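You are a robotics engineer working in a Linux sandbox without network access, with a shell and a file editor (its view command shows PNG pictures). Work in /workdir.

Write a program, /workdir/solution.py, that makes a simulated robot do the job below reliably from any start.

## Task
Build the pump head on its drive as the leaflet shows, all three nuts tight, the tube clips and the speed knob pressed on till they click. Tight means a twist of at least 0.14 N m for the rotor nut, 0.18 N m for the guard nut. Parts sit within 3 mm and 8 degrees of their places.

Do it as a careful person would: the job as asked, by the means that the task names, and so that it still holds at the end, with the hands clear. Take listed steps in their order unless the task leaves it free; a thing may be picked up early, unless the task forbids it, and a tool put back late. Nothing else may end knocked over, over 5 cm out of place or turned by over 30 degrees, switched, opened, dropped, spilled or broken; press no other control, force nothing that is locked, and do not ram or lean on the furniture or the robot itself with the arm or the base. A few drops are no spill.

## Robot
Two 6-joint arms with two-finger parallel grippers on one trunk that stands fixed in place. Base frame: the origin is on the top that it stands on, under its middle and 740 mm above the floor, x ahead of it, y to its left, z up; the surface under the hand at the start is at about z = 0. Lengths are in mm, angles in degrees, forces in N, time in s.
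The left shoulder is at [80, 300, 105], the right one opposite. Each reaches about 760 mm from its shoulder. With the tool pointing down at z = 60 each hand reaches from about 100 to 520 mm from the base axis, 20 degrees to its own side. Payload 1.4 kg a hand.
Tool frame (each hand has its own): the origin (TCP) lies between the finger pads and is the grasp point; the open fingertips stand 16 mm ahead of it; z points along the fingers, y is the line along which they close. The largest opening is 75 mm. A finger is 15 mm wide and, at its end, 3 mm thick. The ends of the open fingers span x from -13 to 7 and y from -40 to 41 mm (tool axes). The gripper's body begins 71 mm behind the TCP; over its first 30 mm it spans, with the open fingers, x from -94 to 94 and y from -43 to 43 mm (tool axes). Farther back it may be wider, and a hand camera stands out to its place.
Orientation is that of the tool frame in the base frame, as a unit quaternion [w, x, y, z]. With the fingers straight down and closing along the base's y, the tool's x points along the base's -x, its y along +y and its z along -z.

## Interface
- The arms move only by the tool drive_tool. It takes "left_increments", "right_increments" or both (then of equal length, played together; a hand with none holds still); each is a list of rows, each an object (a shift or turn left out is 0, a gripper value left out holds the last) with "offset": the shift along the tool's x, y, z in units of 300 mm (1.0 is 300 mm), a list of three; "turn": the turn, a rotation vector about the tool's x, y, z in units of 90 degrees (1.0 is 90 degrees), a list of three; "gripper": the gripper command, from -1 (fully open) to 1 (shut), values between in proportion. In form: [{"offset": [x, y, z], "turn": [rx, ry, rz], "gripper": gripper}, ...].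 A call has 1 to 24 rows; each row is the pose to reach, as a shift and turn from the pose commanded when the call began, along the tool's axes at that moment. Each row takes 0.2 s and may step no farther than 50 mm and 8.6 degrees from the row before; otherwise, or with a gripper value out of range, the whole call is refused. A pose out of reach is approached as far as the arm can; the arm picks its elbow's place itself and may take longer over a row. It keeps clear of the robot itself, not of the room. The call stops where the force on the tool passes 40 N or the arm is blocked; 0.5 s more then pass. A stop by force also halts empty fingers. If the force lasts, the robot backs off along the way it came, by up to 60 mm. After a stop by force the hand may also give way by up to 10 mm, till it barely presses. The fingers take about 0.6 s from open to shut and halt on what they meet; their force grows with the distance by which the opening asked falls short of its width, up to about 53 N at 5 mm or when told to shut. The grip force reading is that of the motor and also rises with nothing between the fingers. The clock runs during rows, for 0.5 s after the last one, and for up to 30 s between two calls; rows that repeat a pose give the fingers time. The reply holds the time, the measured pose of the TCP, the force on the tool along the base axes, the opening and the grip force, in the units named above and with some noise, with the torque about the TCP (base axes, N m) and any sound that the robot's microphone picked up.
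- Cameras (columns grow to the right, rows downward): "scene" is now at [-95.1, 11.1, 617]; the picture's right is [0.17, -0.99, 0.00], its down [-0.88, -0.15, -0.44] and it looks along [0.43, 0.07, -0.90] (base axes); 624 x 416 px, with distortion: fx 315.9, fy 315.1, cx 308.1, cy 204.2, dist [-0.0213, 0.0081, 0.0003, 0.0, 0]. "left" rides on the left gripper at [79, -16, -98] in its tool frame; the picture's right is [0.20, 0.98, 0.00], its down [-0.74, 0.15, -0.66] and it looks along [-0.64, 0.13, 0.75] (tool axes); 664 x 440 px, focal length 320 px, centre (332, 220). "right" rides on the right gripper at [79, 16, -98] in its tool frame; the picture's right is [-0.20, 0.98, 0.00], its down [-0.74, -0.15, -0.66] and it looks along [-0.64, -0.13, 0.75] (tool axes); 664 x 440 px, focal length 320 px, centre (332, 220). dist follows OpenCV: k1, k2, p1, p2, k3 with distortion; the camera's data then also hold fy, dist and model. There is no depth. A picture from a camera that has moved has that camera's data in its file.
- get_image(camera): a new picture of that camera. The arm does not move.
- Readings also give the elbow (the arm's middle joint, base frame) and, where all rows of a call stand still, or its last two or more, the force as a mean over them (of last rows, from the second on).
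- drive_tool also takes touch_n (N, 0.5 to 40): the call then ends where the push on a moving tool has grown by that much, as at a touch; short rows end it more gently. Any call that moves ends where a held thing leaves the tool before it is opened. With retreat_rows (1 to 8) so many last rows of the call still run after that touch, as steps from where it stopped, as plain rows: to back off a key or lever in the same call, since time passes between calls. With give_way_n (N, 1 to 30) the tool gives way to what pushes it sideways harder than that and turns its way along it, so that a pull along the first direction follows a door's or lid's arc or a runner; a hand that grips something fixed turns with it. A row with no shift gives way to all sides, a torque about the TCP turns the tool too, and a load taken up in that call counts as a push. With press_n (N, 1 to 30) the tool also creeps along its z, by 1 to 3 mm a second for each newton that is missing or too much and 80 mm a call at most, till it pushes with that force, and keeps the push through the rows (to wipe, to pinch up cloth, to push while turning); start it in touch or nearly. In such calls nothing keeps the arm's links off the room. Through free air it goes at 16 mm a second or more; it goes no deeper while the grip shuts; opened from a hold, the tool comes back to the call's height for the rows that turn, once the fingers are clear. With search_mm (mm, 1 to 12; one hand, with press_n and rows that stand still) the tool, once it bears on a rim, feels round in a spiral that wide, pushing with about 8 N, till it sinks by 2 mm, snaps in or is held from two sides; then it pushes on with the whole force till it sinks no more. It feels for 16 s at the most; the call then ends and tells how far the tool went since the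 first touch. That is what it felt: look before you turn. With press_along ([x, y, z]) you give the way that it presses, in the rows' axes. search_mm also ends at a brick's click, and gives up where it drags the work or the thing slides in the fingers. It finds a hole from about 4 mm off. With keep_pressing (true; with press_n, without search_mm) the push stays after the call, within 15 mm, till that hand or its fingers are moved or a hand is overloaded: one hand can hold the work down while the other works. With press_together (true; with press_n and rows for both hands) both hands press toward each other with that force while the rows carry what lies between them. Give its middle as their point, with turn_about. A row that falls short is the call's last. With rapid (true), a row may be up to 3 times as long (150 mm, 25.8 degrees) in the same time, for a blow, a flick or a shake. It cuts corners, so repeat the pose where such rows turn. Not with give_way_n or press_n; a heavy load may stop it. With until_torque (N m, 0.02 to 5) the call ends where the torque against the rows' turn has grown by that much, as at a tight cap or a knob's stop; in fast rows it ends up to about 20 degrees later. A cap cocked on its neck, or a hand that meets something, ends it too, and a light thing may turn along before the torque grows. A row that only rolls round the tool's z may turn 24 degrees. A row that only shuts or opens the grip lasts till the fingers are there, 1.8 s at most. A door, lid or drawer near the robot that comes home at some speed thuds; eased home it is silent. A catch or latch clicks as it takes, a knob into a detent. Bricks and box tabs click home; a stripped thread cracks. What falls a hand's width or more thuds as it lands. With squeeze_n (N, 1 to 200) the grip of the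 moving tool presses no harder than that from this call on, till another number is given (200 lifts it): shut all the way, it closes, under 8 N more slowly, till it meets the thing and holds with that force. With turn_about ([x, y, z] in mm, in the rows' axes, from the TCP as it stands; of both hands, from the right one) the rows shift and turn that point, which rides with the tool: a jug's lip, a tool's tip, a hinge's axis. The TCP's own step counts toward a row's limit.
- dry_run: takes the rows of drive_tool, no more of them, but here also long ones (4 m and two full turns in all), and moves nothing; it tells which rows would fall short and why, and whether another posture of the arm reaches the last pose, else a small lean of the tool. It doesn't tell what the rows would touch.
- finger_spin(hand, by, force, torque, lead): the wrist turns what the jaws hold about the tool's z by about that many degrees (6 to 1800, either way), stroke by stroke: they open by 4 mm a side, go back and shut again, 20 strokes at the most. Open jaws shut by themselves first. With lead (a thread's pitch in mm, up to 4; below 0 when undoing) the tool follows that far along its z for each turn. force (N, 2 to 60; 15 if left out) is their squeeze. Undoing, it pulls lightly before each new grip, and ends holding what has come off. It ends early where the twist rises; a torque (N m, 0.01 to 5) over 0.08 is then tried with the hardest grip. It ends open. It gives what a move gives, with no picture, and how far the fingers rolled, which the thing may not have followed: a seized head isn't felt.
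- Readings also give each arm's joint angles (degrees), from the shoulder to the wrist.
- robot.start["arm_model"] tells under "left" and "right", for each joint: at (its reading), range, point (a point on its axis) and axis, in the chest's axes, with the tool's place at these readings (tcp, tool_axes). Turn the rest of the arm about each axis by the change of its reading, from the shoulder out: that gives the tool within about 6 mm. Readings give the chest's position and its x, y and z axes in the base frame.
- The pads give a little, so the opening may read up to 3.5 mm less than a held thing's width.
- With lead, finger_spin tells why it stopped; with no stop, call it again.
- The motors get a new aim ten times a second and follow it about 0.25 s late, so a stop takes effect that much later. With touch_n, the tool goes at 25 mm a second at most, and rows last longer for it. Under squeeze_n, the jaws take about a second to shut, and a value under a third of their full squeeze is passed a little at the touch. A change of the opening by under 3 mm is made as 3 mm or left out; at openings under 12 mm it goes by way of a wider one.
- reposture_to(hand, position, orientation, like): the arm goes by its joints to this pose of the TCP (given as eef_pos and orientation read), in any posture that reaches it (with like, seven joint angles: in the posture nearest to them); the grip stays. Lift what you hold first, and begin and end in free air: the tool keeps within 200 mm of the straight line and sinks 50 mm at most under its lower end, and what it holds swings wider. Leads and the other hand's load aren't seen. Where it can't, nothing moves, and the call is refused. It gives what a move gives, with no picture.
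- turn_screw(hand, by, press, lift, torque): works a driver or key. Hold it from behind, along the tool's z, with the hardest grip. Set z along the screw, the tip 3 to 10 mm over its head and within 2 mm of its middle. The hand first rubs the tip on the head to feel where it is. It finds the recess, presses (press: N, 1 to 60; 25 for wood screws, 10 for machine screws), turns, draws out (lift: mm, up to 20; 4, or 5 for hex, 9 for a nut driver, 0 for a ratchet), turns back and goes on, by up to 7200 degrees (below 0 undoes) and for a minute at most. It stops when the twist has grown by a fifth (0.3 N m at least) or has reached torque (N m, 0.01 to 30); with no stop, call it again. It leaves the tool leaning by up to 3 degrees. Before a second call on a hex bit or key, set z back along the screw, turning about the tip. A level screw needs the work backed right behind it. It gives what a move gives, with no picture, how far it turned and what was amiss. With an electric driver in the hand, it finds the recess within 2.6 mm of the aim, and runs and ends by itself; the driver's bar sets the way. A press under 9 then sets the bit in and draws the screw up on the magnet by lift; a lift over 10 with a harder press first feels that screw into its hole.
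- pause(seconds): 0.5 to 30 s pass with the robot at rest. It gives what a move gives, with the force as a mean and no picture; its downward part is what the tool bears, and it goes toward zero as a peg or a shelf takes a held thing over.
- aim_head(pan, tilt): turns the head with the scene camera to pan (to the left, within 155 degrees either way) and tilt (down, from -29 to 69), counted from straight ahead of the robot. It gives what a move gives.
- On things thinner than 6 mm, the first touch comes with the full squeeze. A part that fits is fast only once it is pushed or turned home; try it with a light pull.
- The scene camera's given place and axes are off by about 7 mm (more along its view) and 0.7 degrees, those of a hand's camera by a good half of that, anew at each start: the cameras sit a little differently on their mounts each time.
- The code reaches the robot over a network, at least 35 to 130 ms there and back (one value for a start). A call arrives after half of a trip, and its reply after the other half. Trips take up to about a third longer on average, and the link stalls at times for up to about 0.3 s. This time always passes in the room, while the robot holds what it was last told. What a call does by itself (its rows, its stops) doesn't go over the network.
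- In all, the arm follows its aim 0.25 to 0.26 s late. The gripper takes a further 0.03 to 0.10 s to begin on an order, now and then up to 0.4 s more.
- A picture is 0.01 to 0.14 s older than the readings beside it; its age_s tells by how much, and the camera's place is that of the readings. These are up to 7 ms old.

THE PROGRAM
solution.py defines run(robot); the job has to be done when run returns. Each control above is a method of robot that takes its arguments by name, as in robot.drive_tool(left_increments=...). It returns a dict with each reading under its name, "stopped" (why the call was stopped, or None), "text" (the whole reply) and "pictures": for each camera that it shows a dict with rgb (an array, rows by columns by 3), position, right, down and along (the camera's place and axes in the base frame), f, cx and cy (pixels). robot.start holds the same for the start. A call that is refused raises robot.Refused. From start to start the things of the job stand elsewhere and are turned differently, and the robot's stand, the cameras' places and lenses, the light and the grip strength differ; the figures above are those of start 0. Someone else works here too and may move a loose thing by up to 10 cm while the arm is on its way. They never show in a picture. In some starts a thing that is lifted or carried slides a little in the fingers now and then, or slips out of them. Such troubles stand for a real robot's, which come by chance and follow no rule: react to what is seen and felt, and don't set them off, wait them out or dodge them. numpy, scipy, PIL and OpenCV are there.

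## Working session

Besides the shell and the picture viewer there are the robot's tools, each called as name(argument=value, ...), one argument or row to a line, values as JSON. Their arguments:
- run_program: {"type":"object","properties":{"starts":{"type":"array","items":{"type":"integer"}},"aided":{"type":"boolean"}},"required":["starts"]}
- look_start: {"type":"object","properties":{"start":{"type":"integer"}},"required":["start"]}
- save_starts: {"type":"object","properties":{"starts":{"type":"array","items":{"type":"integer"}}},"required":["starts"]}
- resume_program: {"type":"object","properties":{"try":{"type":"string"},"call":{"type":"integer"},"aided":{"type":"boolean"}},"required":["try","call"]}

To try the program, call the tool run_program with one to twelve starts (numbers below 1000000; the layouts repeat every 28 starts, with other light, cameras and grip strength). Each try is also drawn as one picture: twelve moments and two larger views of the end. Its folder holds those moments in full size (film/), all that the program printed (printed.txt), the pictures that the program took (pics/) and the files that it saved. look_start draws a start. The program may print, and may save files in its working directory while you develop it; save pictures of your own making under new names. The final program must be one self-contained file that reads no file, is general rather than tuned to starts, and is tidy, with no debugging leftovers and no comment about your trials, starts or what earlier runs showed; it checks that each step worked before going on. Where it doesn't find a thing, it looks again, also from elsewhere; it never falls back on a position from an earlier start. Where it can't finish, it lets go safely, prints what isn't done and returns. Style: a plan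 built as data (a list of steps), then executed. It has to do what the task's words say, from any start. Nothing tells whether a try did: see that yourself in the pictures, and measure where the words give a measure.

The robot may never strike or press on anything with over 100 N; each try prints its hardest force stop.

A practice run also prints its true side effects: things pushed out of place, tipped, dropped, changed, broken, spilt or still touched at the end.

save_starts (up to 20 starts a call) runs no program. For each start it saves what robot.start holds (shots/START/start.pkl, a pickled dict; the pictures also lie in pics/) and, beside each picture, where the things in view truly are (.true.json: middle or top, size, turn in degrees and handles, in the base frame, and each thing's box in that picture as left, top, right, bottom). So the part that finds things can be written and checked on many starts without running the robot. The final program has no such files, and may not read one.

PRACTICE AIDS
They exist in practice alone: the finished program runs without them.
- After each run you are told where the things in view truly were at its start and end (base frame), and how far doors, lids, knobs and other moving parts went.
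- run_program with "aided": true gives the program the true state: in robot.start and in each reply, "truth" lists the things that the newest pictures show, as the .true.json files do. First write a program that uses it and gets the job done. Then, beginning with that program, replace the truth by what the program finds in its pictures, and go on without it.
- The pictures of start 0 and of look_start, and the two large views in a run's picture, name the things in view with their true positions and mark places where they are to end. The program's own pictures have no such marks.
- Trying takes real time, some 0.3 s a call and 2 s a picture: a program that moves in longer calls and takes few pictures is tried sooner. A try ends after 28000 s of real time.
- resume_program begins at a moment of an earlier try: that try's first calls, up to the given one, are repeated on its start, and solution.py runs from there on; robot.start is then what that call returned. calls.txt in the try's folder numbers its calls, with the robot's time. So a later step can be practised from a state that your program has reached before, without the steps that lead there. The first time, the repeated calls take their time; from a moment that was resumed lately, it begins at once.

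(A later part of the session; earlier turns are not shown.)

```bash
cd /workdir && cat src/k_skills.py
```

```text
# ---------------------------------------------------------------- taking and putting

Seat = namedtuple("Seat", "parent pose entry")


def seat_pose(seat, height=0.0):
    return raised(seat.parent.pose @ seat.pose, height)


def seat_site(seat):
    return Site(seat_pose(seat), (3, 8, seat.entry / 2 + 8, seat.entry + 17), (3, 1.5), 0, 0)


def height_over(thing, seat):
    return thing.pose[2, 3] - seat_pose(seat)[2, 3]


def get_bearings(bench):
    """Finds what stands on the bench, and learns each arm's errors by looking at the drive from several sides."""
    for arm in bench.arms:
        arm.doubt()
        if not bench.drive.known and not np.allclose(arm.joints, parked(arm), atol=10):
            bench.see_fingers(bench.shoot(arm))
            arm.move([np.r_[arm.aim[0], parked(arm)[1:]], parked(arm)], OPEN)
    bench.link.call("aim_head", pan=0, tilt=55)
    bench.link.call("pause", seconds=1)
    bench.hunt(bench.drive)
    for arm in bench.arms:
        earlier, middle = [], apply(bench.drive.pose, [(-10, 0, DECK + 5)])
        for distance in (280, 240, 200, 220):
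            shot = bench.shoot(bench.go_to_view(middle, distance, earlier, [arm], [bench.drive]))
            if not bench.see(shot, bench.drive):
                raise DriveMoved("the drive is not where it was seen")
            bench.see_fingers(shot)
            bench.see_fixtures(shot, [bench.drive])
    bench.survey()


def inspect(bench, thing):
    """Looks at a loose thing from close by until it is clear how it lies, and at what lies around it."""
    earlier, doubts = [], 0
    for _ in range(14):
        if not thing.known:
            bench.hunt(thing)
            earlier, doubts = [], 0
        try:
            shot = bench.view(thing, 150 + 1.2 * thing.shape.radius, earlier)
        except Setback:
            bench.refute(thing)
            continue
        bench.see_fixtures(shot)
        verdict = bench.identify(shot, thing, 6 + 3 * doubts)
        if verdict:
            for other in bench.things[len(FIXTURES):]:
                if other.known and not other.seen_close and norm(other.centre - thing.centre) < 130:
                    bench.identify(shot, other, 6)
            return
        doubts += 1 if verdict is None else 2
        if doubts >= 4 and thing.known:
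            bench.refute(thing)
    raise Setback(f"the {thing.name} was not found")


def close_in(bench, arm, aim, things, over, tolerance):
    """Brings a hand down on the pose that aim() gives, after looks at the things from just over it."""
    if not arm.admits(arm.line_rows(aim(), 10)):
        raise Setback("the robot's own body is in the arm's way")
    for attempt in range(3):
        arm.settle(raised(aim(), over), tolerance=tolerance if attempt else 2.5, tries=3)
        for thing, seen in bench.look(arm, things).items():
            if seen is False:
                raise Setback(f"the {thing.name} has moved")
        if norm((arm.pose - aim())[:2, 3]) < 2.5 * tolerance:
            break
    goal = aim()
    if norm((arm.pose - goal)[:2, 3]) > tolerance:
        arm.settle(raised(goal, over), tolerance=0.7 * tolerance, tries=3)
    arm.slide(goal, 6)
    beyond = 0.0
    while arm.pose[2, 3] - goal[2, 3] > 0.8 and beyond < 6:
        beyond += min(arm.pose[2, 3] - goal[2, 3], 3)
        arm.slide(raised(goal, -beyond), 3)
        if arm.reading("force")[2] > 3:
            break
    note("closed in", to_twist(inv(goal) @ arm.pose), arm.reading("force"))
    if arm.pose[2, 3] - goal[2, 3] > 3:
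        raise Setback(f"the fingers came down on something near the {things[-1].name}")
    return goal


def take(bench, thing, leg):
    """Grasps a thing, lifts it and makes sure how it sits in the fingers."""
    arm, grasp = leg.arm, thing.kind.grasps[leg.grasp]
    thing.relabel(leg.take.turn)
    goal, opening = skewed(thing, leg.skew) @ grasp.pose, min(grasp.width + 2 * leg.take.gap, OPEN)
    thing.shunned.append((arm, goal))
    over = np.clip(apply(thing.pose, thing.shape.corners)[:, 2].max() + 5 - apply(goal, (0, 0, 14))[2], 12, 30)
    bench.travel(arm, arm.solve(raised(goal, LIFT[-1])), opening)
    goal = close_in(bench, arm, lambda: skewed(thing, leg.skew) @ grasp.pose, [thing], over, 0.6 + leg.take.gap / 7)
    arm.grip(0, thing.kind.squeeze)
    jammed = leg.skew and 0.8 < arm.opening - grasp.width < opening - grasp.width - 1
    if leg.skew:
        thing.put(skewed(thing, leg.skew * (0.3 if jammed else 1)), (1.5, 1.5, 0.5, 1, 1, abs(leg.skew) / 3))
    thing.hand_to(arm)
    arm.held, arm.grasp, arm.taken_at = thing, grasp._replace(width=arm.opening) if jammed else grasp, goal
    if not holds(arm):
        let_go(arm, None, leg.take.gap)
        raise Setback(f"the fingers have not closed on the {thing.name}")
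    thing.loosen((0.6, 4, 0.6, 3, 1, 3), grasp.point)
    if not leg.skew:
        thing.pin(inv(grasp.pose), (50, 0.3, 50, 0.7, 50, 0.7), grasp.point)
    arm.rise(LIFT[-1])
    check_hold(bench, arm)
    thing.shunned.clear()


def holds(arm):
    return -4.5 < arm.opening - arm.grasp.width < 2.5


def check_hold(bench, arm, things=(), watcher=None):
    """Looks how the held thing sits in the fingers, and at other things; a watching hand's camera helps."""
    if watcher:
        shots = [bench.shoot(arm), bench.shoot(watcher)]
        bench.see_all(shots[0], things)
        for thing in dict.fromkeys(things):
            bench.see(shots[1], thing)
        seen = bench.see_twice(shots, arm.held)
    else:
        seen = bench.look(arm, [arm.held, *things])[arm.held]
    if not holds(arm) or seen is not None and not seen:
        raise Setback(f"the {arm.held.name} has slipped")


def let_go(arm, parent, gap_=3):
    arm.held.hand_to(parent)
    arm.held = None
    arm.grip(min(max(arm.grasp.width, arm.opening) + 2 * gap_, OPEN))
    arm.rise(LIFT[-1])


def carrying(arm, pose):
    """The tool's pose that puts the held thing at a pose."""
    return pose @ inv(arm.held.within_parent().pose)


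def set_down(bench, arm, goal, floor, gap_):
    """Puts the held thing on a surface with the hand over a pose, and lets it find its rest."""
    thing = arm.held
    lowest = apply(goal @ thing.within_parent().pose, thing.shape.corners)[:, 2].min()
    goal = raised(goal, max(floor - lowest, floor + 1 - apply(goal, LOWEST[2:, :3])[:, 2].min()))
    bench.travel(arm, arm.solve(raised(goal, LIFT[-1])))
    arm.settle(raised(goal, 12), tolerance=1.5, tries=2)
    arm.slide(raised(goal, -1), 4)
    note("set down", to_twist(inv(goal) @ arm.pose), arm.reading("force"))
    let_go(arm, None, gap_)
    thing.loosen((4, 4, 1, 3, 3, 5))
    thing.set_loose()


def rest_goal(leg):
    """The tool's pose that puts the held thing on a resting site, leaning if the hand can't tilt far enough."""
    rest = leg.site.pose @ leg.put.turn
    goal = carrying(leg.arm, rest)
    pivot = apply(inv(goal) @ rest, leg.arm.grasp.point)
    return goal @ shift(*pivot) @ rot_y(-leg.put.lean) @ shift(*-pivot)


def fetch(bench, thing, seat):
    """Gets a thing into a hand with a grasp that reaches its seat."""
    for _ in range(6):
        inspect(bench, thing)
        end = seat_site(seat)
        leg = next_leg(bench, thing, end)
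        if leg is None:
            break
        note("leg", leg.arm.hand, thing.kind.grasps[leg.grasp][1:], leg.skew, leg.take.gap, leg.put.lean, leg.site.pose[:3, 3])
        take(bench, thing, leg)
        if leg.site is end:
            return leg.arm
        set_down(bench, leg.arm, rest_goal(leg), 0, leg.put.gap)
    raise Setback(f"no grasp brings the {thing.name} to its seat")


def free_hands(bench):
    """Gets the hands empty and clear after a setback; what is still held goes back where it was taken."""
    for arm in bench.arms:
        thing = arm.held
        if thing:
            arm.grip(0, thing.kind.squeeze)
        if thing and arm.opening > 3:
            arm.rise(70)
            set_down(bench, arm, arm.taken_at, apply(arm.taken_at @ inv(arm.grasp.pose), thing.shape.corners)[:, 2].min(), 5)
        elif not np.allclose(arm.joints, parked(arm), atol=10):
            if thing:
                arm.lose()
            if arm.reading("finger_force") > 3 and arm.opening > 3:
                arm.grip(min(arm.opening + 8, OPEN))
            arm.rise(30)


# ---------------------------------------------------------------- laying on

SEARCH = [(0, 0), (0, 0), (-1.2, 0), (1.2, 0), (0, 1.0), (0, -1.0), (-2.4, 0), (2.4, 0)]
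SLACK_SEATED = (2, 2, 5, 4, 4, 5)


def post_watcher(bench, watcher, thing, earlier):
    """Has the free hand look from the side at what the other holds, as one camera can't tell how far away it is."""
    try:
        bench.go_to_view(thing.outposts, 260, earlier, [watcher], [thing])
    except Setback:
        return None
    return watcher


def engage(bench, arm, seat):
    """Brings the held thing over its seat and a little way on. Gives the seat in the like turn that it has chosen."""
    thing = arm.held
    hold = best_hold(bench.space(arm, alone=True), seat_site(seat), thing.kind.turns,
                     inv(thing.within_parent().pose), arm.grasp.width)
    if not np.isfinite(hold.cost):
        raise Setback(f"the {thing.name} can't reach its seat with this grasp")
    seat = seat._replace(pose=seat.pose @ hold.turn)
    watcher, earlier, beneath = None, [], [bench.drive, seat.parent]

    def hover(pose, tolerance):
        arm.settle(carrying(arm, pose), thing.within_parent().pose[:3, 3], tolerance)
        check_hold(bench, arm, beneath, watcher)

    bench.travel(arm, arm.solve(carrying(arm, seat_pose(seat, seat.entry + 16))))
    for attempt, (ahead, aside) in enumerate(SEARCH):
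        if attempt % 3 == (0 if thing.small else 1):
            watcher = post_watcher(bench, bench.other(arm), thing, earlier) or watcher
        if attempt % 3 == 0:
            hover(seat_pose(seat, seat.entry + 10), 1.5)
        offset = shift(*(-unit(arm.pose[:3, 0] * (1, 1, 0)) * ahead + unit(arm.pose[:3, 1] * (1, 1, 0)) * aside))
        for _ in range(4):
            hover(offset @ seat_pose(seat, seat.entry + 4), 0.45)
            miss = to_twist(inv(offset @ seat_pose(seat, seat.entry + 4)) @ thing.pose)
            note("miss", miss)
            if norm(miss[:2]) < 0.6 and norm(miss[3:]) < 1.2:
                break
        arm.slide(carrying(arm, offset @ seat_pose(seat, seat.entry - 8)), 3)
        for radius in (0, 2, 4):
            wiggle(arm, radius, 0)
            note("down", radius, to_twist(inv(seat_pose(seat, seat.entry)) @ thing.pose), arm.reading("force"))
            if height_over(thing, seat) < seat.entry - 4:
                bench.travel(bench.other(arm), parked(bench.other(arm)))
                return seat
        arm.slide(carrying(arm, seat_pose(seat, seat.entry + 10)), 8)
    raise Setback(f"the {thing.name} did not go onto its seat")


def wiggle(arm, radius, twist):
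    """Circles the command and twists it to and fro about the held thing's axis, keeping the push."""
    if radius:
        pivot, aim = shift(*arm.held.pose[:3, 3]), arm.frames(arm.aim)[6]
        turns = np.radians(np.arange(1, 13) * 60)
        swell = np.minimum(np.arange(1, 13) / 2, 1) * np.minimum(np.arange(11, -1, -1) / 4, 1)
        circling = shift(radius * swell * np.cos(turns), radius * swell * np.sin(turns), 0)
        arm.play_rows(arm.solve(circling @ pivot @ rot_z(twist * swell * np.sin(turns * 0.75)) @ inv(pivot) @ aim))


def sink(arm, seat, rest):
    """Lowers a thing that has gone onto its seat, down to the height at which it comes to rest."""
    thing, stuck = arm.held, 0
    while stuck < 4:
        goal = max(height_over(thing, seat) - 15, rest - 3 - 2 * stuck)
        arm.slide(carrying(arm, seat_pose(seat, goal)), 5)
        note("sink", round(goal, 1), to_twist(inv(seat_pose(seat)) @ thing.pose), arm.reading("force"))
        if height_over(thing, seat) < rest + 2.2:
            return
        if height_over(thing, seat) > goal + 5:
            stuck += 1
            wiggle(arm, 1.5, 2.5 * stuck)
    raise Setback(f"the {thing.name} is stuck on the way to its seat")


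def misfit(thing, seat):
    """How far a thing lies beside its seat and over it, and by how much it is turned from the nearest like turn."""
    pose = inv(seat_pose(seat)) @ thing.pose
    turned = angle_between(pose[:3, 2] * np.sign(pose[2, 2]), UP) if len(thing.kind.turns) > 4 else gap(thing.kind.turns, pose)[1].min()
    centre = apply(pose, thing.shape.centre) - thing.shape.centre
    return norm(centre[:2]), centre[2], turned


def confirm(bench, arm, thing, seat, highest):
    """Makes sure by sight that a thing sits on its seat, no higher than given; if not, it counts as loose again."""
    earlier = []
    for attempt in range(3):
        shot = bench.view(thing, 170, earlier, [arm]) if attempt else bench.shoot(arm)
        for beneath in dict.fromkeys([bench.drive, seat.parent]):
            bench.see(shot, beneath)
        if bench.see(shot, thing, [SLACK_SEATED]):
            aside, over, turned = misfit(thing, seat)
            note("misfit", thing.name, np.array([aside, over, turned]))
            if aside < 2.3 and -2.5 < over < highest and turned < 6:
                return
    thing.set_loose()
    raise Setback(f"the {thing.name} does not sit on its seat")


def lay_on(bench, thing, seat, rest):
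    """Fetches a thing and lays it on its seat, on which it comes to rest at a height."""
    arm = fetch(bench, thing, seat)
    seat = engage(bench, arm, seat)
    sink(arm, seat, rest)
    let_go(arm, seat.parent)
    thing.loosen((1, 1, 2, 2, 2, 2))
    thing.pin(raised(seat.pose, rest), (0.25, 0.25, 1 + rest / 3, 0.4, 0.4, 3))
    confirm(bench, arm, thing, seat, rest + 2)
    if not rest:
        turned = heading((inv(seat.pose) @ thing.within_parent().pose)[:3, 0])
        thing.put(seat.pose @ rot_z(turned), (0.4, 0.4, 0.2, 0.2, 0.2, 1.5), seat.parent)


# ---------------------------------------------------------------- pressing home

PRESS_OPENING, PRESS_FORCES = 8.0, (8, 14, 19, 24, 29, 34)


def press_pose(thing, bearing, tilt):
    """The tool's pose with the lowest edges of the fingertips on the middle of a thing's top."""
    top = apply(thing.pose, (0, 0, thing.shape.corners[:, 2].max()))
    return shift(*top) @ pointing(bearing, tilt) @ shift(-np.clip(0.5 * tilt, -6, 6), 0, -13.7)


def press_home(bench, thing, seat):
    """Pushes on a thing's top with the fingertips, harder and harder, till it clicks."""
    options = []
    across = (-30, -15, 0, 15, 30, 150, 165, 180, 195, 210) if "clip" in thing.name else range(0, 360, 15)
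    bearings = heading(thing.pose[:3, 1]) + np.array(across)
    for arm, tilt in itertools.product(bench.arms, (0, -10, 10, 20, 30, 40)):
        poses = press_pose(thing, bearings, tilt)
        costs = posture_costs(arm, poses, (25,)) + crowding_costs(bench.space(arm, [thing], alone=True), poses, (-3, 5, 25), PRESS_OPENING)
        pushing = arm.pushing(poses, PRESS_FORCES[-1])
        costs += np.where(joint_room(pushing) > 2, norm(np.nan_to_num(pushing - arm.solve(poses))[:, 3:], axis=1) / 3 + abs(tilt) / 8, np.inf)
        options.append((costs.min(), arm, bearings[costs.argmin()], tilt))
    cost, arm, bearing, tilt = min(options, key=lambda option: option[0])
    note("press with", arm.hand, round(bearing), tilt, round(cost, 1))
    if not np.isfinite(cost):
        raise Setback(f"the hands have no room to press the {thing.name}")
    bench.travel(arm, arm.solve(raised(press_pose(thing, bearing, tilt), 25)), PRESS_OPENING)
    goal = close_in(bench, arm, lambda: press_pose(thing, bearing, tilt), [bench.drive, thing], 8, 0.8)
    for force in PRESS_FORCES:
        sunk = raised(goal, min(arm.pose[2, 3] - goal[2, 3], 0))
        free = arm.play_rows(np.linspace(arm.aim, arm.pushing(sunk, force), 5)[[1, 2, 3, 4, 4]])
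        note("pressed", force, to_twist(shift(*-goal[:3, 3]) @ arm.pose @ inv(goal) @ shift(*goal[:3, 3])), arm.reading("force"), bench.link.sounds)
        if not free or clicked(bench):
            break
    arm.play_rows(np.linspace(arm.aim, arm.solve(raised(goal, 6)), 6)[1:])
    arm.rise(20)
    thing.loosen((0.3, 0.3, 2, 0.5, 0.5, 0.5))
    confirm(bench, arm, thing, seat, 2 if clicked(bench) else seat.entry)
    if not clicked(bench):
        raise Setback(f"the {thing.name} has not clicked")


def clicked(bench):
    return any("snap" in sound or "click" in sound for sound in bench.link.sounds)


# ---------------------------------------------------------------- screwing down

Sweep = namedtuple("Sweep", "arm tilt bearings")
PITCH, NUT_OPENING = 1.0, 40.0
LIGHT_GRIP, FIRM_GRIP, HARDEST_GRIP = 10, 25, 200
TIGHT_READING = 0.42


def nut_grip(nut_pose, bearings, tilt):
    return shift(*apply(nut_pose, (0, 0, 11.5))) @ pointing(bearings, tilt) @ shift(0, 0, -8)


def best_sweep(bench, nut, seat):
    """The arm, the tilt and the bearings, in clockwise order, that turn a nut farthest in one stroke."""
    bearings, best = np.arange(350, -360, -10.0), (0, None)
    for arm in bench.arms:
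        space = bench.space(arm, [nut], alone=True)
        for tilt in (0, 10, -10, 20, 30):
            joints = arm.solve(raised(nut_grip(seat_pose(seat), bearings, tilt), np.array([[0], [8], [32]])))
            fit = (joint_room(joints[:2]).min(axis=0) > 6) & (space.room(joints[0], NUT_OPENING + 2, far=6) > 2)
            for good, run in itertools.groupby(range(len(bearings)), fit.__getitem__):
                run = list(run)
                if good and joint_room(joints[2, run]).max() > 4:
                    best = max(best, (len(run) - abs(tilt) / 4, Sweep(arm, tilt, bearings[run])), key=lambda option: option[0])
    if best[0] < 3:
        raise Setback(f"the hands have no room to turn the {nut.name}")
    return best[1]


class Spanner:
    """A hand that turns a nut on its post, stroke by stroke."""

    def __init__(self, bench, nut, seat):
        self.bench, self.nut, self.seat = bench, nut, seat
        self.arm, self.tilt, bearings = best_sweep(bench, nut, seat)
        self.first, self.last = bearings[0], bearings[-1]
        self.clear = bearings[joint_room(self.arm.solve(self.pose(bearings, 32))).clip(max=12).argmax()]
        note("sweep", self.arm.hand, self.tilt, self.first, self.last, self.clear)

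    def pose(self, bearing, height):
        return raised(nut_grip(seat_pose(self.seat), bearing, self.tilt), height)

    @property
    def height(self):
        return height_over(self.nut, self.seat)

    @property
    def bearing(self):
        middle = (self.first + self.last) / 2
        return middle + wrap(heading(self.arm.pose[:3, 1]) - 90 - middle)

    def arrive(self):
        self.bench.travel(self.arm, self.arm.solve(self.pose(self.clear, 32)), NUT_OPENING)
        close_in(self.bench, self.arm, lambda: self.pose(self.clear, self.height), [self.bench.drive, self.nut], 14, 0.8)

    def swing(self, end, step, push=0.0, **options):
        """Turns the hand about the post to a bearing; with a push it follows the thread. Tells whether it got there."""
        start = self.bearing
        bearings = np.linspace(start, end, int(abs(end - start) / step) + 2)[1:]
        heights = np.maximum(self.height + bool(push) * PITCH * (bearings - start) / 360, 0) - push
        return self.arm.play_rows(self.arm.solve(self.pose(bearings, heights)), rapid=True, **options)

    def take_grip(self, bearing, squeeze):
        if not self.swing(bearing, 15):
            raise Setback("the hand met something")
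        self.arm.grip(0, squeeze)
        if not 20 < self.arm.opening < 30:
            raise Setback(f"the fingers have not closed on the {self.nut.name}")

    def release(self):
        """Lets go, and looks how far down the nut is."""
        self.arm.grip(NUT_OPENING)
        self.nut.loosen((0.1, 0.1, 0.6, 0.1, 0.1, 0.1))
        if self.bench.look(self.arm, [self.bench.drive, self.nut])[self.nut] is False:
            raise Setback(f"the {self.nut.name} is not where it was")
        note("height", round(self.height, 2))

    def stroke(self, start, end, squeeze):
        """Turns the nut from one bearing toward another, and gives the turn."""
        self.take_grip(start, squeeze)
        start = self.bearing
        self.swing(end, 15, 1.5, until_torque=0.25)
        turned = start - self.bearing
        note("stroke", round(turned), self.arm.reading("wrist_torque"), self.arm.reading("force"), self.arm.opening)
        self.release()
        return turned

    def run_down(self):
        """Spins the nut till it is near its seat. If it doesn't follow the thread, it is backed off and gripped harder."""
        stroke_lead = PITCH * (self.first - self.last) / 360
        for squeeze in (LIGHT_GRIP, FIRM_GRIP, FIRM_GRIP):
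            lowest, idle = self.height, 0
            while idle < 1.5 * PITCH / stroke_lead + 1:
                if self.height < stroke_lead + 0.3:
                    return
                self.stroke(self.first, self.last, squeeze)
                lowest, idle = (self.height, 0) if self.height < lowest - 0.5 * PITCH else (lowest, idle + 1)
            if self.height < 2:
                return
            self.stroke(self.last, self.first, FIRM_GRIP)
        raise Setback(f"the {self.nut.name} does not follow its thread")

    def creep(self):
        """Turns on in small steps while the nut resists. Tells whether the twist has shown it to be tight."""
        start = self.bearing
        for bearing in np.arange(start - 2, max(start - 40, self.last - 3), -2):
            self.arm.play_rows(self.arm.solve(self.pose(np.full(3, bearing), self.height)))
            twist = self.arm.reading("wrist_torque")[2]
            note("creep", round(start - bearing), round(start - self.bearing, 1), twist)
            if twist >= TIGHT_READING:
                return True
        return False

    def tighten(self):
        """Turns the nut slowly with the hardest grip till it is tight."""
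        for _ in range(int(1200 / (self.first - self.last)) + 3):
            self.take_grip(self.first, HARDEST_GRIP)
            tight = False
            while not tight and self.bearing > self.last + 4 and not self.swing(self.last, 6, 1.5, until_torque=0.15):
                tight = self.creep()
            self.release()
            if tight:
                return
        raise Setback(f"the {self.nut.name} has not come tight")

    def leave(self):
        self.swing(self.clear, 15)
        self.arm.rise(30)


def screw_down(bench, nut, seat):
    """Runs a nut down its thread and tightens it."""
    spanner = Spanner(bench, nut, seat)
    spanner.arrive()
    spanner.run_down()
    spanner.tighten()
    spanner.leave()
    if spanner.height > 1.5:
        raise Setback(f"the {nut.name} is tight before it has reached its seat")
```

```bash
cd /workdir && cat src/h_bench.py
```

```text
# ---------------------------------------------------------------- the bench as the program knows it

Shot = namedtuple("Shot", "picture camera arm")
GOOD_MATCH, FAINT_MATCH, LEAD_SCORE = 0.42, 0.24, 0.2
SLACK_LOOSE, SLACK_HELD = (3, 3, 0.5, 1, 1, 5), (3, 0.3, 3, 1, 8, 1)
SLACK_FIXTURE, SLACK_MOUNTED = (2, 2, 0.1, 0.05, 0.05, 0.8), (1, 1, 0.1, 0.1, 0.1, 5)
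SLACK_SLIPPED = (6, 1.5, 6, 4, 15, 4)
VIEW_RAY = unit(np.array([0.0, -0.2, 1.0]))
FIXTURES = ("drive", "leaflet", "board", "rack")
TOPS = {"drive": (112, 70, DECK), "board": (68, 92, BOARD_TOP), "guard": (78, 28, GUARD_HEIGHT)}
BEHIND_LEAFLET = Shape().block(290, 0, 200, 2400, 0, 900).block(0, 780, 1400, 400, 0, 90)
BEYOND_RACK = Shape().block(270, 0, 420, 400, 0, 100).block(280, -260, 420, 200, 0, 30)


def parked(arm):
    return np.array([50.0 * SIDE[arm.hand], -45, 32, -27, 0, 0])


class Bench:
    """The arms and the things, and the looks that keep their estimates true."""

    def __init__(self, robot, parts):
        self.link, self.filter = Link(robot), Filter()
        self.arms = [Arm(self.link, self.filter, hand) for hand in SIDE]
        self.head_mount = self.filter.add([6, 6, 10, 0.6, 0.6, 0.6])
        self.things = [Thing(self.filter, name, KINDS[kind]) for name, kind in [*zip(FIXTURES, FIXTURES), *parts]]
        self.drive, self.leaflet, self.board, self.rack = self.things[:4]
        self.refuted, self.stand = [], None

    def named(self, name):
        return next(thing for thing in self.things if thing.name == name)

    def placed(self, but=()):
        return [thing for thing in self.things if thing.known and thing not in but]

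    def other(self, arm):
        return self.arms[1 - self.arms.index(arm)]

    def bodies(self, but=()):
        """Shapes and poses of all that stands on the bench, with the wall and the neighbours' apparatus."""
        bodies = [(thing.shape, thing.pose) for thing in self.placed(but)]
        if self.leaflet.known:
            bodies.append((BEHIND_LEAFLET, self.leaflet.pose))
            if self.rack.known:
                bodies.append((BEYOND_RACK, frame(self.leaflet.pose[:3, :3], self.rack.pose[:3, 3]) @ rot_z(-90)))
        return bodies + ([(GUARD_STAND, self.stand)] if self.stand is not None else [])

    def space(self, arm, but=(), alone=False):
        """What an arm has to keep clear of; alone, the other arm counts as parked."""
        other = self.other(arm)
        balls = np.concatenate(other.balls(parked(other) if alone else other.joints, OPEN))
        return Space(arm, self.bodies([arm.held, *but]), balls[balls[:, 3] > 7])

    # ---- pictures

    def shoot(self, arm=None):
        """A picture of an arm's camera or of the head's."""
        if arm:
            return Shot(arm.picture(), arm.camera, arm)
        picture = self.link.picture("scene")
        return Shot(picture, lambda: Estimate.exact(picture.given_pose) @ self.filter.twist(self.head_mount), None)

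    def blockers(self, shot, shape, pose, but=()):
        """The solids that may hide a shape from a camera, in the camera's frame."""
        eye, solids = shot.camera().pose, [np.zeros((0, FACES, 4))]
        target = apply(inv(eye) @ pose, shape.centre)
        bodies = [(gripper_shape(round(arm.opening, 1)), arm.pose) for arm in self.arms]
        bodies += [(thing.shape, thing.pose) for thing in self.placed(but) if thing.seen_close or not thing.small]
        for body, place in bodies:
            centre = apply(inv(eye) @ place, body.centre)
            nearest = unit(target) * np.clip(centre @ unit(target), 0, norm(target))
            if norm(centre - nearest) < body.radius + shape.radius:
                solids.append(moved_solids(body.solids, inv(eye) @ place))
        return np.concatenate(solids)

    def top_view(self, shot):
        bodies = [(ROBOT, np.eye(4))] + ([(gripper_shape(round(shot.arm.opening, 1)), shot.arm.pose)] if shot.arm else [])
        balls = [group for arm in self.arms for group in arm.balls(arm.joints, arm.opening)[arm is shot.arm:]]
        return TopView(shot.picture, shot.camera().pose, hulls_of(bodies), np.concatenate(balls), hulls_of(self.bodies()))

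    def see_fingers(self, shot):
        arm = shot.arm
        shape, expected = gripper_shape(round(arm.opening, 1)), arm.lens().inverse()
        floor = match_floor(expected.pose, (0, 0, 0), shape.radius)
        found = shot.picture.match(shape, [(expected.pose, self.filter.spread(expected) + floor)], [])
        if found and found[0][0].quality > 0.6:
            self.filter.take_match(lambda: arm.lens().inverse(), found[0][0], 6 * floor)

    def take_match(self, shot, thing, match):
        doubt = 1 if shot.arm and thing not in self.things[1:4] else 16
        self.filter.take_match(lambda: shot.camera().inverse() @ thing.locate(), match,
                               doubt * match_floor(match.pose, thing.shape.centre, thing.shape.radius))

    def slacks(self, thing):
        """By how much a thing may have moved unseen, the likelier first."""
        if thing.parent in self.arms:
            return SLACK_HELD, SLACK_SLIPPED
        return (SLACK_MOUNTED if thing.parent else SLACK_FIXTURE if thing.name in FIXTURES else SLACK_LOOSE,)

    def nearest_match(self, shot, thing, slack=None, widening=1):
        """The best match near where a thing is expected, or None if too little of it is in sight."""
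        shape, expected = thing.shape, shot.camera().inverse() @ thing.locate()
        blockers = self.blockers(shot, shape, thing.pose, [thing])
        outline = shot.picture.outline(shape, expected.pose, blockers)
        if outline.weights.sum() < 22 or outline.share < 0.15:
            return None
        cov = widening * (self.filter.spread(expected) + match_floor(expected.pose, shape.centre, shape.radius))
        if slack:
            cov = cov + spread_in(thing.within_parent().pose, shape.centre, slack)
        found = shot.picture.match(shape, [(expected.pose, cov)], blockers, 2 * widening)
        return found[0][0] if found else None

    def see(self, shot, thing, slacks=None):
        """Matches a thing near where it is expected. True if it is there, False if not, None if out of sight."""
        best, moved = self.nearest_match(shot, thing), None
        if not best:
            return None
        for slack, widening in [(slack, 1) for slack in slacks or self.slacks(thing)] + [(None, 4)] * (thing is self.drive):
            match = self.nearest_match(shot, thing, slack, widening)
            if match and match.quality > best.quality + 0.06:
                best, moved = match, slack
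            if best.quality > 0.62:
                break
        if best.quality < GOOD_MATCH + (0.1 if thing is self.drive and shot.arm else 0.05 * bool(moved)):
            return None if best.quality > FAINT_MATCH and not moved and thing.name not in FIXTURES else False
        if moved:
            thing.loosen(moved)
        self.take_match(shot, thing, best)
        return True

    def see_twice(self, shots, thing):
        """Matches a held thing in both hands' pictures, so that a slip counts only if the two agree on it."""
        before, outcomes = self.filter.copy(), []
        for slack, order in [(None, shots), *itertools.product(self.slacks(thing), (shots, shots[::-1]))]:
            self.filter.restore(before)
            if slack:
                thing.loosen(slack)
            qualities = []
            for shot in order:
                match = self.nearest_match(shot, thing)
                qualities.append(match.quality if match else FAINT_MATCH)
                if qualities[-1] > GOOD_MATCH:
                    self.take_match(shot, thing, match)
            outcomes.append((np.mean(qualities) - 0.04 * bool(slack), self.filter.copy()))
        note("   twice", thing.name, np.array([outcome[0] for outcome in outcomes]))
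        quality, state = max(outcomes, key=lambda outcome: outcome[0])
        self.filter.restore(state)
        return quality > FAINT_MATCH

    def see_fixtures(self, shot, but=()):
        for thing in self.placed([*but, *self.things[len(FIXTURES):]]):
            self.see(shot, thing)

    def see_all(self, shot, things):
        """Matches the things in a picture, in this order."""
        seen = {thing: self.see(shot, thing) for thing in dict.fromkeys(things) if thing.known}
        if seen.get(self.drive) is False:
            raise DriveMoved("the drive has moved")
        return seen

    def look(self, arm, things):
        return self.see_all(self.shoot(arm), things)

    def best_guess(self, shot, thing, guesses, keep, but=()):
        """The best match out of guessed poses with their sigmas, and the guess that led to it."""
        camera, leads = shot.camera(), {}
        for pose, sigmas in guesses:
            expected = camera.inverse() @ Estimate.exact(pose)
            leads[id(expected.pose)] = (expected.pose, self.filter.spread(expected) + spread_in(pose, thing.shape.centre, sigmas),
                                        pose, sigmas)
        blockers = self.blockers(shot, thing.shape, guesses[0][0], [thing, *self.riders(thing), *but])
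        found = shot.picture.match(thing.shape, [lead[:2] for lead in leads.values()], blockers, keep)
        return (found[0][0], leads[id(found[0][1])][2:]) if found else (None, None)

    def adopt(self, shot, thing, match, guess):
        thing.put(*guess)
        self.take_match(shot, thing, match)
        thing.hand_to(None)
        if thing.name == "guard" and thing.pose[2, 3] > GUARD_REST / 2:
            self.stand = thing.pose

    def riders(self, thing):
        return [other for other in self.things if thing in (other.parent, getattr(other.parent, "parent", None))]

    def supports(self, point):
        """The heights at which something might stand near a point."""
        heights = {0.0}
        for thing in self.placed():
            local = apply(inv(thing.pose), point)
            if thing.name in TOPS and np.all(np.abs(local[:2]) < np.array(TOPS[thing.name][:2]) + 12):
                heights.add(round(thing.pose[2, 3] + TOPS[thing.name][2], 1))
        return sorted(heights)

    def guesses(self, thing, point, eye, reach):
        """Poses with sigmas in which a thing might rest on the line of sight from an eye to a point."""
        step, guesses = float(np.clip(900 / thing.shape.radius, 10, 30)), []
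        for rest in thing.kind.rests:
            stand = resting(thing.shape, rest.turn)
            tilting = 8 if rest.cost is None and rest.period == 360 else 1.5
            for height in [GUARD_REST, 0.0] if thing.name == "guard" else self.supports(point):
                place = eye + (point - eye) * (height + apply(stand, thing.shape.centre)[2] - eye[2]) / (point - eye)[2]
                guesses += [(shift(place[0], place[1], height) @ rot_z(yaw) @ stand,
                             (reach, reach, 0.3 * tilting, tilting, tilting, 0.4 * step if rest.period else 0.01))
                            for yaw in np.arange(0, max(rest.period, 1), step)]
        return guesses

    def identify(self, shot, thing, reach):
        """Finds from close by how a thing rests near where it is thought to be. None if that is still unclear."""
        alike = [other for other in self.things if other is thing or other.small and thing.small and other.kind.colour == thing.kind.colour]
        options = []
        for other in {id(other.kind): other for other in sorted(alike, key=lambda other: (other is thing, not other.seen_close))}.values():
            guesses = self.guesses(other, thing.centre, thing.seen_from, reach)
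            guesses += [(thing.pose, (reach / 2, reach / 2, 2, 3, 3, 5))] * (other is thing and thing.seen_close)
            match, guess = self.best_guess(shot, other, guesses, 10, [thing])
            options += [(shot.picture.merit(other.shape, match), other, match, guess)] if match else []
        if not options:
            return None
        _, found, match, guess = max(options, key=lambda option: option[0])
        if match.quality < GOOD_MATCH + 0.05 or found is not thing and found.seen_close:
            return False
        if match.share < 0.5 or shot.picture.hole_agreement(found.shape, match.pose) < (found.name == "knob"):
            return None
        if thing.small and not self.top_view(shot).shows_colour(found.kind, match.pose):
            return False
        if found is not thing:
            thing.forget()
            if found.known:
                self.suspect(thing, found.centre, found.seen_from)
        self.adopt(shot, found, match, guess)
        found.seen_close, found.seen_from = True, shot.camera().pose[:3, 3]
        return found is thing or None

    # ---- searching

    @staticmethod
    def suspect(thing, point, eye):
        thing.put(shift(*(point - thing.shape.centre)), (6, 6, 5, 1, 1, 1))
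        thing.seen_from = eye

    def refute(self, thing):
        if not thing.seen_close:
            self.refuted.append((thing.kind.colour, thing.small, thing.centre))
        thing.forget()

    def is_refuted(self, thing, point):
        return any((thing.kind.colour, thing.small) == (colour, small) and norm((point - spot)[:2]) < 25
                   for colour, small, spot in self.refuted)

    def leads(self, view, thing):
        """Groups of guesses, each for one place where a large thing might stand."""
        kind, flat = thing.kind, (0.02, 0.02, 0.02) if thing.name in FIXTURES else (0.5, 1, 1)
        if thing.name == "rotor":
            return [[(shift(*point) @ rot_z(yaw), (7, 7, *flat, 6)) for yaw in np.arange(0, 90, 15)] for point in view.blots(kind, 10)]
        turns = rot_z([0, 180] if thing is self.drive else [0])
        return [[(pose @ turn, (6, 6, *flat, 250 / kind.shape.radius)) for turn in turns]
                for pose in view.sweep(kind, GUARD_REST if thing.name == "guard" else 0, 10 if thing is self.rack else 5)]

    def may_stand(self, thing, pose):
        """The leaflet faces the robot, the rack stands well to its right, and nothing is where it was looked for in vain."""
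        if thing is self.leaflet and inv(pose)[0, 3] > -250:
            return False
        if thing is self.rack and not (self.leaflet.known and (inv(self.leaflet.pose) @ pose)[1, 3] < -250):
            return False
        return not self.is_refuted(thing, apply(pose, thing.shape.centre))

    def find_large(self, shot, view, thing):
        kind, options = thing.kind, []
        for guesses in self.leads(view, thing):
            match, guess = self.best_guess(shot, thing, guesses, 3)
            if match and match.share > 0.4 and self.may_stand(thing, guess[0]):
                colour = view.colour_share(kind, view.eye @ match.pose)
                options.append((match.quality * min(0.3 + 2 * colour, 1), match, guess))
        if options and max(option[0] for option in options) > (0.52 if thing is self.rack else 0.36):
            self.adopt(shot, thing, *max(options, key=lambda option: option[0])[1:])
            thing.seen_from = view.eye[:3, 3]

    def find_small(self, shot, view, things, level, ground, region):
        """Places things of one colour at the likeliest spots on a level."""
        kind, eye, leads = things[0].kind, view.eye[:3, 3], []
        for score, point in view.spots(kind.colour, len(things) + 5, level + 15, ground, region):
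            if score > LEAD_SCORE and not self.is_refuted(things[0], point):
                match = self.best_guess(shot, things[0], self.guesses(things[0], point, eye, 4), 3)[0]
                if match:
                    centre = apply(view.eye @ match.pose, kind.shape.centre)
                    if norm(np.cross(centre - point, unit(point - eye))) > 9:
                        centre = point + (point - eye) * 6 / (eye - point)[2]
                    leads.append((score * np.clip(match.quality / 0.5, 0.8 * (kind.colour in VIVID), 1) ** 2, centre))
        for score, point in sorted(leads, key=lambda lead: -lead[0]):
            taken = any(norm(other.centre - point) < 17 for other in self.placed() if other.small)
            thing = next((thing for thing in things if not thing.known), None)
            if thing and score > LEAD_SCORE and not taken and not self.is_refuted(thing, point):
                self.suspect(thing, point, eye)

    def search(self, shot):
        """Places the things whose places aren't known, as far as a picture shows them. Gives the cells that it shows."""
        view = self.top_view(shot)
        for name in (*FIXTURES, "guard", "track", "plate", "rotor"):
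            if self.named(name).anchor is None:
                view.cover(hulls_of(self.bodies()))
                self.find_large(shot, view, self.named(name))
        guard, levels = self.named("guard"), [(0, "bench", True)]
        if self.drive.known:
            levels.append((DECK, "cream", np.all(np.abs(apply(inv(self.drive.pose), GRID)[..., :2]) < TOPS["drive"][:2], axis=-1)))
        for level, ground, region in levels:
            for colour in ("white", *VIVID, "black"):
                missing = [thing for thing in self.things if thing.small and thing.anchor is None and thing.kind.colour == colour]
                if missing:
                    bodies = self.bodies([self.board] + [guard] * (colour != "brass" and not guard.parent))
                    view.cover([hull for hull in hulls_of(bodies) if hull[:, 2].max() > level + 2], level + 15)
                    self.find_small(shot, view, missing, level, ground, region)
        view.cover(hulls_of(self.bodies([self.board])))
        return cv2.erode(np.uint8(view.in_sight(12)), np.ones((5, 5))).astype(bool)

    def survey(self):
        """Searches the bench with the head's camera, afresh for all that no hand's camera has seen or that has gone."""
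        for arm in self.arms:
            self.travel(arm, parked(arm))
        shot = self.shoot()
        for thing in self.placed():
            if not thing.parent and (self.see(shot, thing) is False if thing.name in FIXTURES else not thing.seen_close):
                thing.forget()
        return self.search(shot)

    def first_chances(self, thing, seen):
        """How likely each cell in the arms' reach is to hold a thing that the head's camera has not found."""
        cells = GRID[::3, ::3] + 12 * UP
        room = self.space(self.arms[0], [self.board]).clearance(np.concatenate([cells, 0 * cells[..., :1]], axis=-1)[:, :, None])
        reach = np.min([norm(cells - arm_base(hand), axis=-1) for hand in SIDE], axis=0)
        free = ((room > 8) & (reach < 620) & (cells[..., 0] > 40)).repeat(3, 0).repeat(3, 1)[:len(GRID), :GRID.shape[1]]
        from_middle = norm(GRID - (self.drive.centre if self.drive.known else (300, 0, 0)), axis=-1)
        chances = free * np.where(seen, 0.08, 1) * np.exp(-from_middle / 150)
        if thing.lost_at is not None:
            chances += np.where(free, 0.6, 0.1) * np.exp(-(norm((GRID - thing.lost_at)[..., :2], axis=-1) / 110) ** 2)
        return chances

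    def hunt(self, thing):
        """Finds a thing, if need be by looking with the hands' cameras at one likely place after another."""
        seen = self.survey()
        if thing.chances is None and not thing.known:
            thing.chances = self.first_chances(thing, seen)
        for _ in range(12):
            if thing.known:
                return
            cell = peaks(disc_mean(thing.chances, 45) * np.sqrt(thing.chances), 0, 1)[0]
            away = norm(GRID - GRID[cell], axis=-1)
            points = GRID[(thing.chances > 0.3 * thing.chances[cell]) & (away < 90)]
            try:
                seen = (away < 25) | self.search(self.shoot(self.go_to_view(points[::len(points) // 30 + 1] + 12 * UP, 240, [])))
            except Setback:
                seen = away < 70
            if not thing.known:
                thing.chances[seen] *= 0.03
        if not thing.known:
            self.refuted.clear()
            raise Setback(f"the {thing.name} is nowhere to be seen")

    # ---- going places

    def travel(self, arm, joints, opening=None):
        """Brings an arm to joint angles on a free way, after parking the other one unless that holds something."""
        other = self.other(arm)
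        if not other.held and np.abs(other.joints - parked(other)).max() > 10 and np.abs(joints - parked(arm)).max() > 10:
            self.travel(other, parked(other))
        if opening is not None and opening < arm.opening - 5:
            arm.grip(opening)
        if np.abs(joints - arm.aim).max() < 0.5 and opening is None:
            return
        load = body_balls(arm.held) if arm.held else None
        for _ in range(4):
            way = self.space(arm).route(joints, max(arm.opening, opening or 0), load)
            if arm.admits(arm.rows_through(way)):
                return arm.move(way, opening)
        raise Setback("the robot's own body is in the arm's way")

    def viewpoints(self, arm, points, distance, earlier, but):
        """Joint angles from which an arm's camera sees points well and not as before, with their costs."""
        middle = points.mean(axis=0)
        bearings, tilts = np.meshgrid(np.arange(0, 360, 15), (-15, 0, 15, 30, 45, 60))
        poses, lens = pointing(bearings.ravel(), tilts.ravel()), arm.lens().pose
        sights = (poses @ lens)[:, :3, :3] @ VIEW_RAY
        poses[:, :3, 3] = middle - sights * distance - (poses @ lens)[:, :3, 3]
        joints = arm.solve(poses)
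        other = self.other(arm)
        room = self.space(arm, alone=not other.held).room(joints, OPEN, body_balls(arm.held) if arm.held else None)
        costs = (np.abs(angle_between(sights, -UP) - 35) / 12 + np.abs(joints - arm.joints).max(axis=1) / 60
                 + np.maximum(20 - joint_room(joints), 0) / 8 + np.maximum(25 - room, 0) / 6)
        for sight in earlier:
            costs += 8 * np.exp(-angle_between(sights, sight) / 20)
        bodies = [(thing.shape, thing.pose) for thing in self.placed(but)] + [(ROBOT, np.eye(4))]
        if other.held:
            costs += 14 * (sights @ unit(middle - other.camera().pose[:3, 3])) ** 2
            bodies.append((gripper_shape(round(other.opening, 1)), other.pose))
        solids = np.concatenate([moved_solids(shape.solids, pose) for shape, pose in bodies])
        return [(costs[i] + 12 * hidden(middle - sights[i] * distance, points, solids).mean(), arm, joints[i], sights[i])
                for i in np.flatnonzero((room > 10) & (joint_room(joints) > 4))]

    def go_to_view(self, points, distance, earlier, arms=None, but=()):
        """Brings a camera to a new view of points, and notes its line of sight among the earlier ones."""
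        for farther in (1, 1.4, 1.9):
            views = [view for arm in arms or self.arms for view in self.viewpoints(arm, points, distance * farther, earlier, but)]
            for _, arm, joints, sight in sorted(views, key=lambda view: view[0])[:3]:
                try:
                    self.travel(arm, joints, None if arm.held else OPEN)
                except Setback:
                    continue
                earlier.append(sight)
                return arm
        raise Setback("no good view is in reach")

    def view(self, thing, distance, earlier, arms=None):
        """A picture of a thing from a new side."""
        return self.shoot(self.go_to_view(thing.outposts, distance, earlier, arms, [thing]))
```

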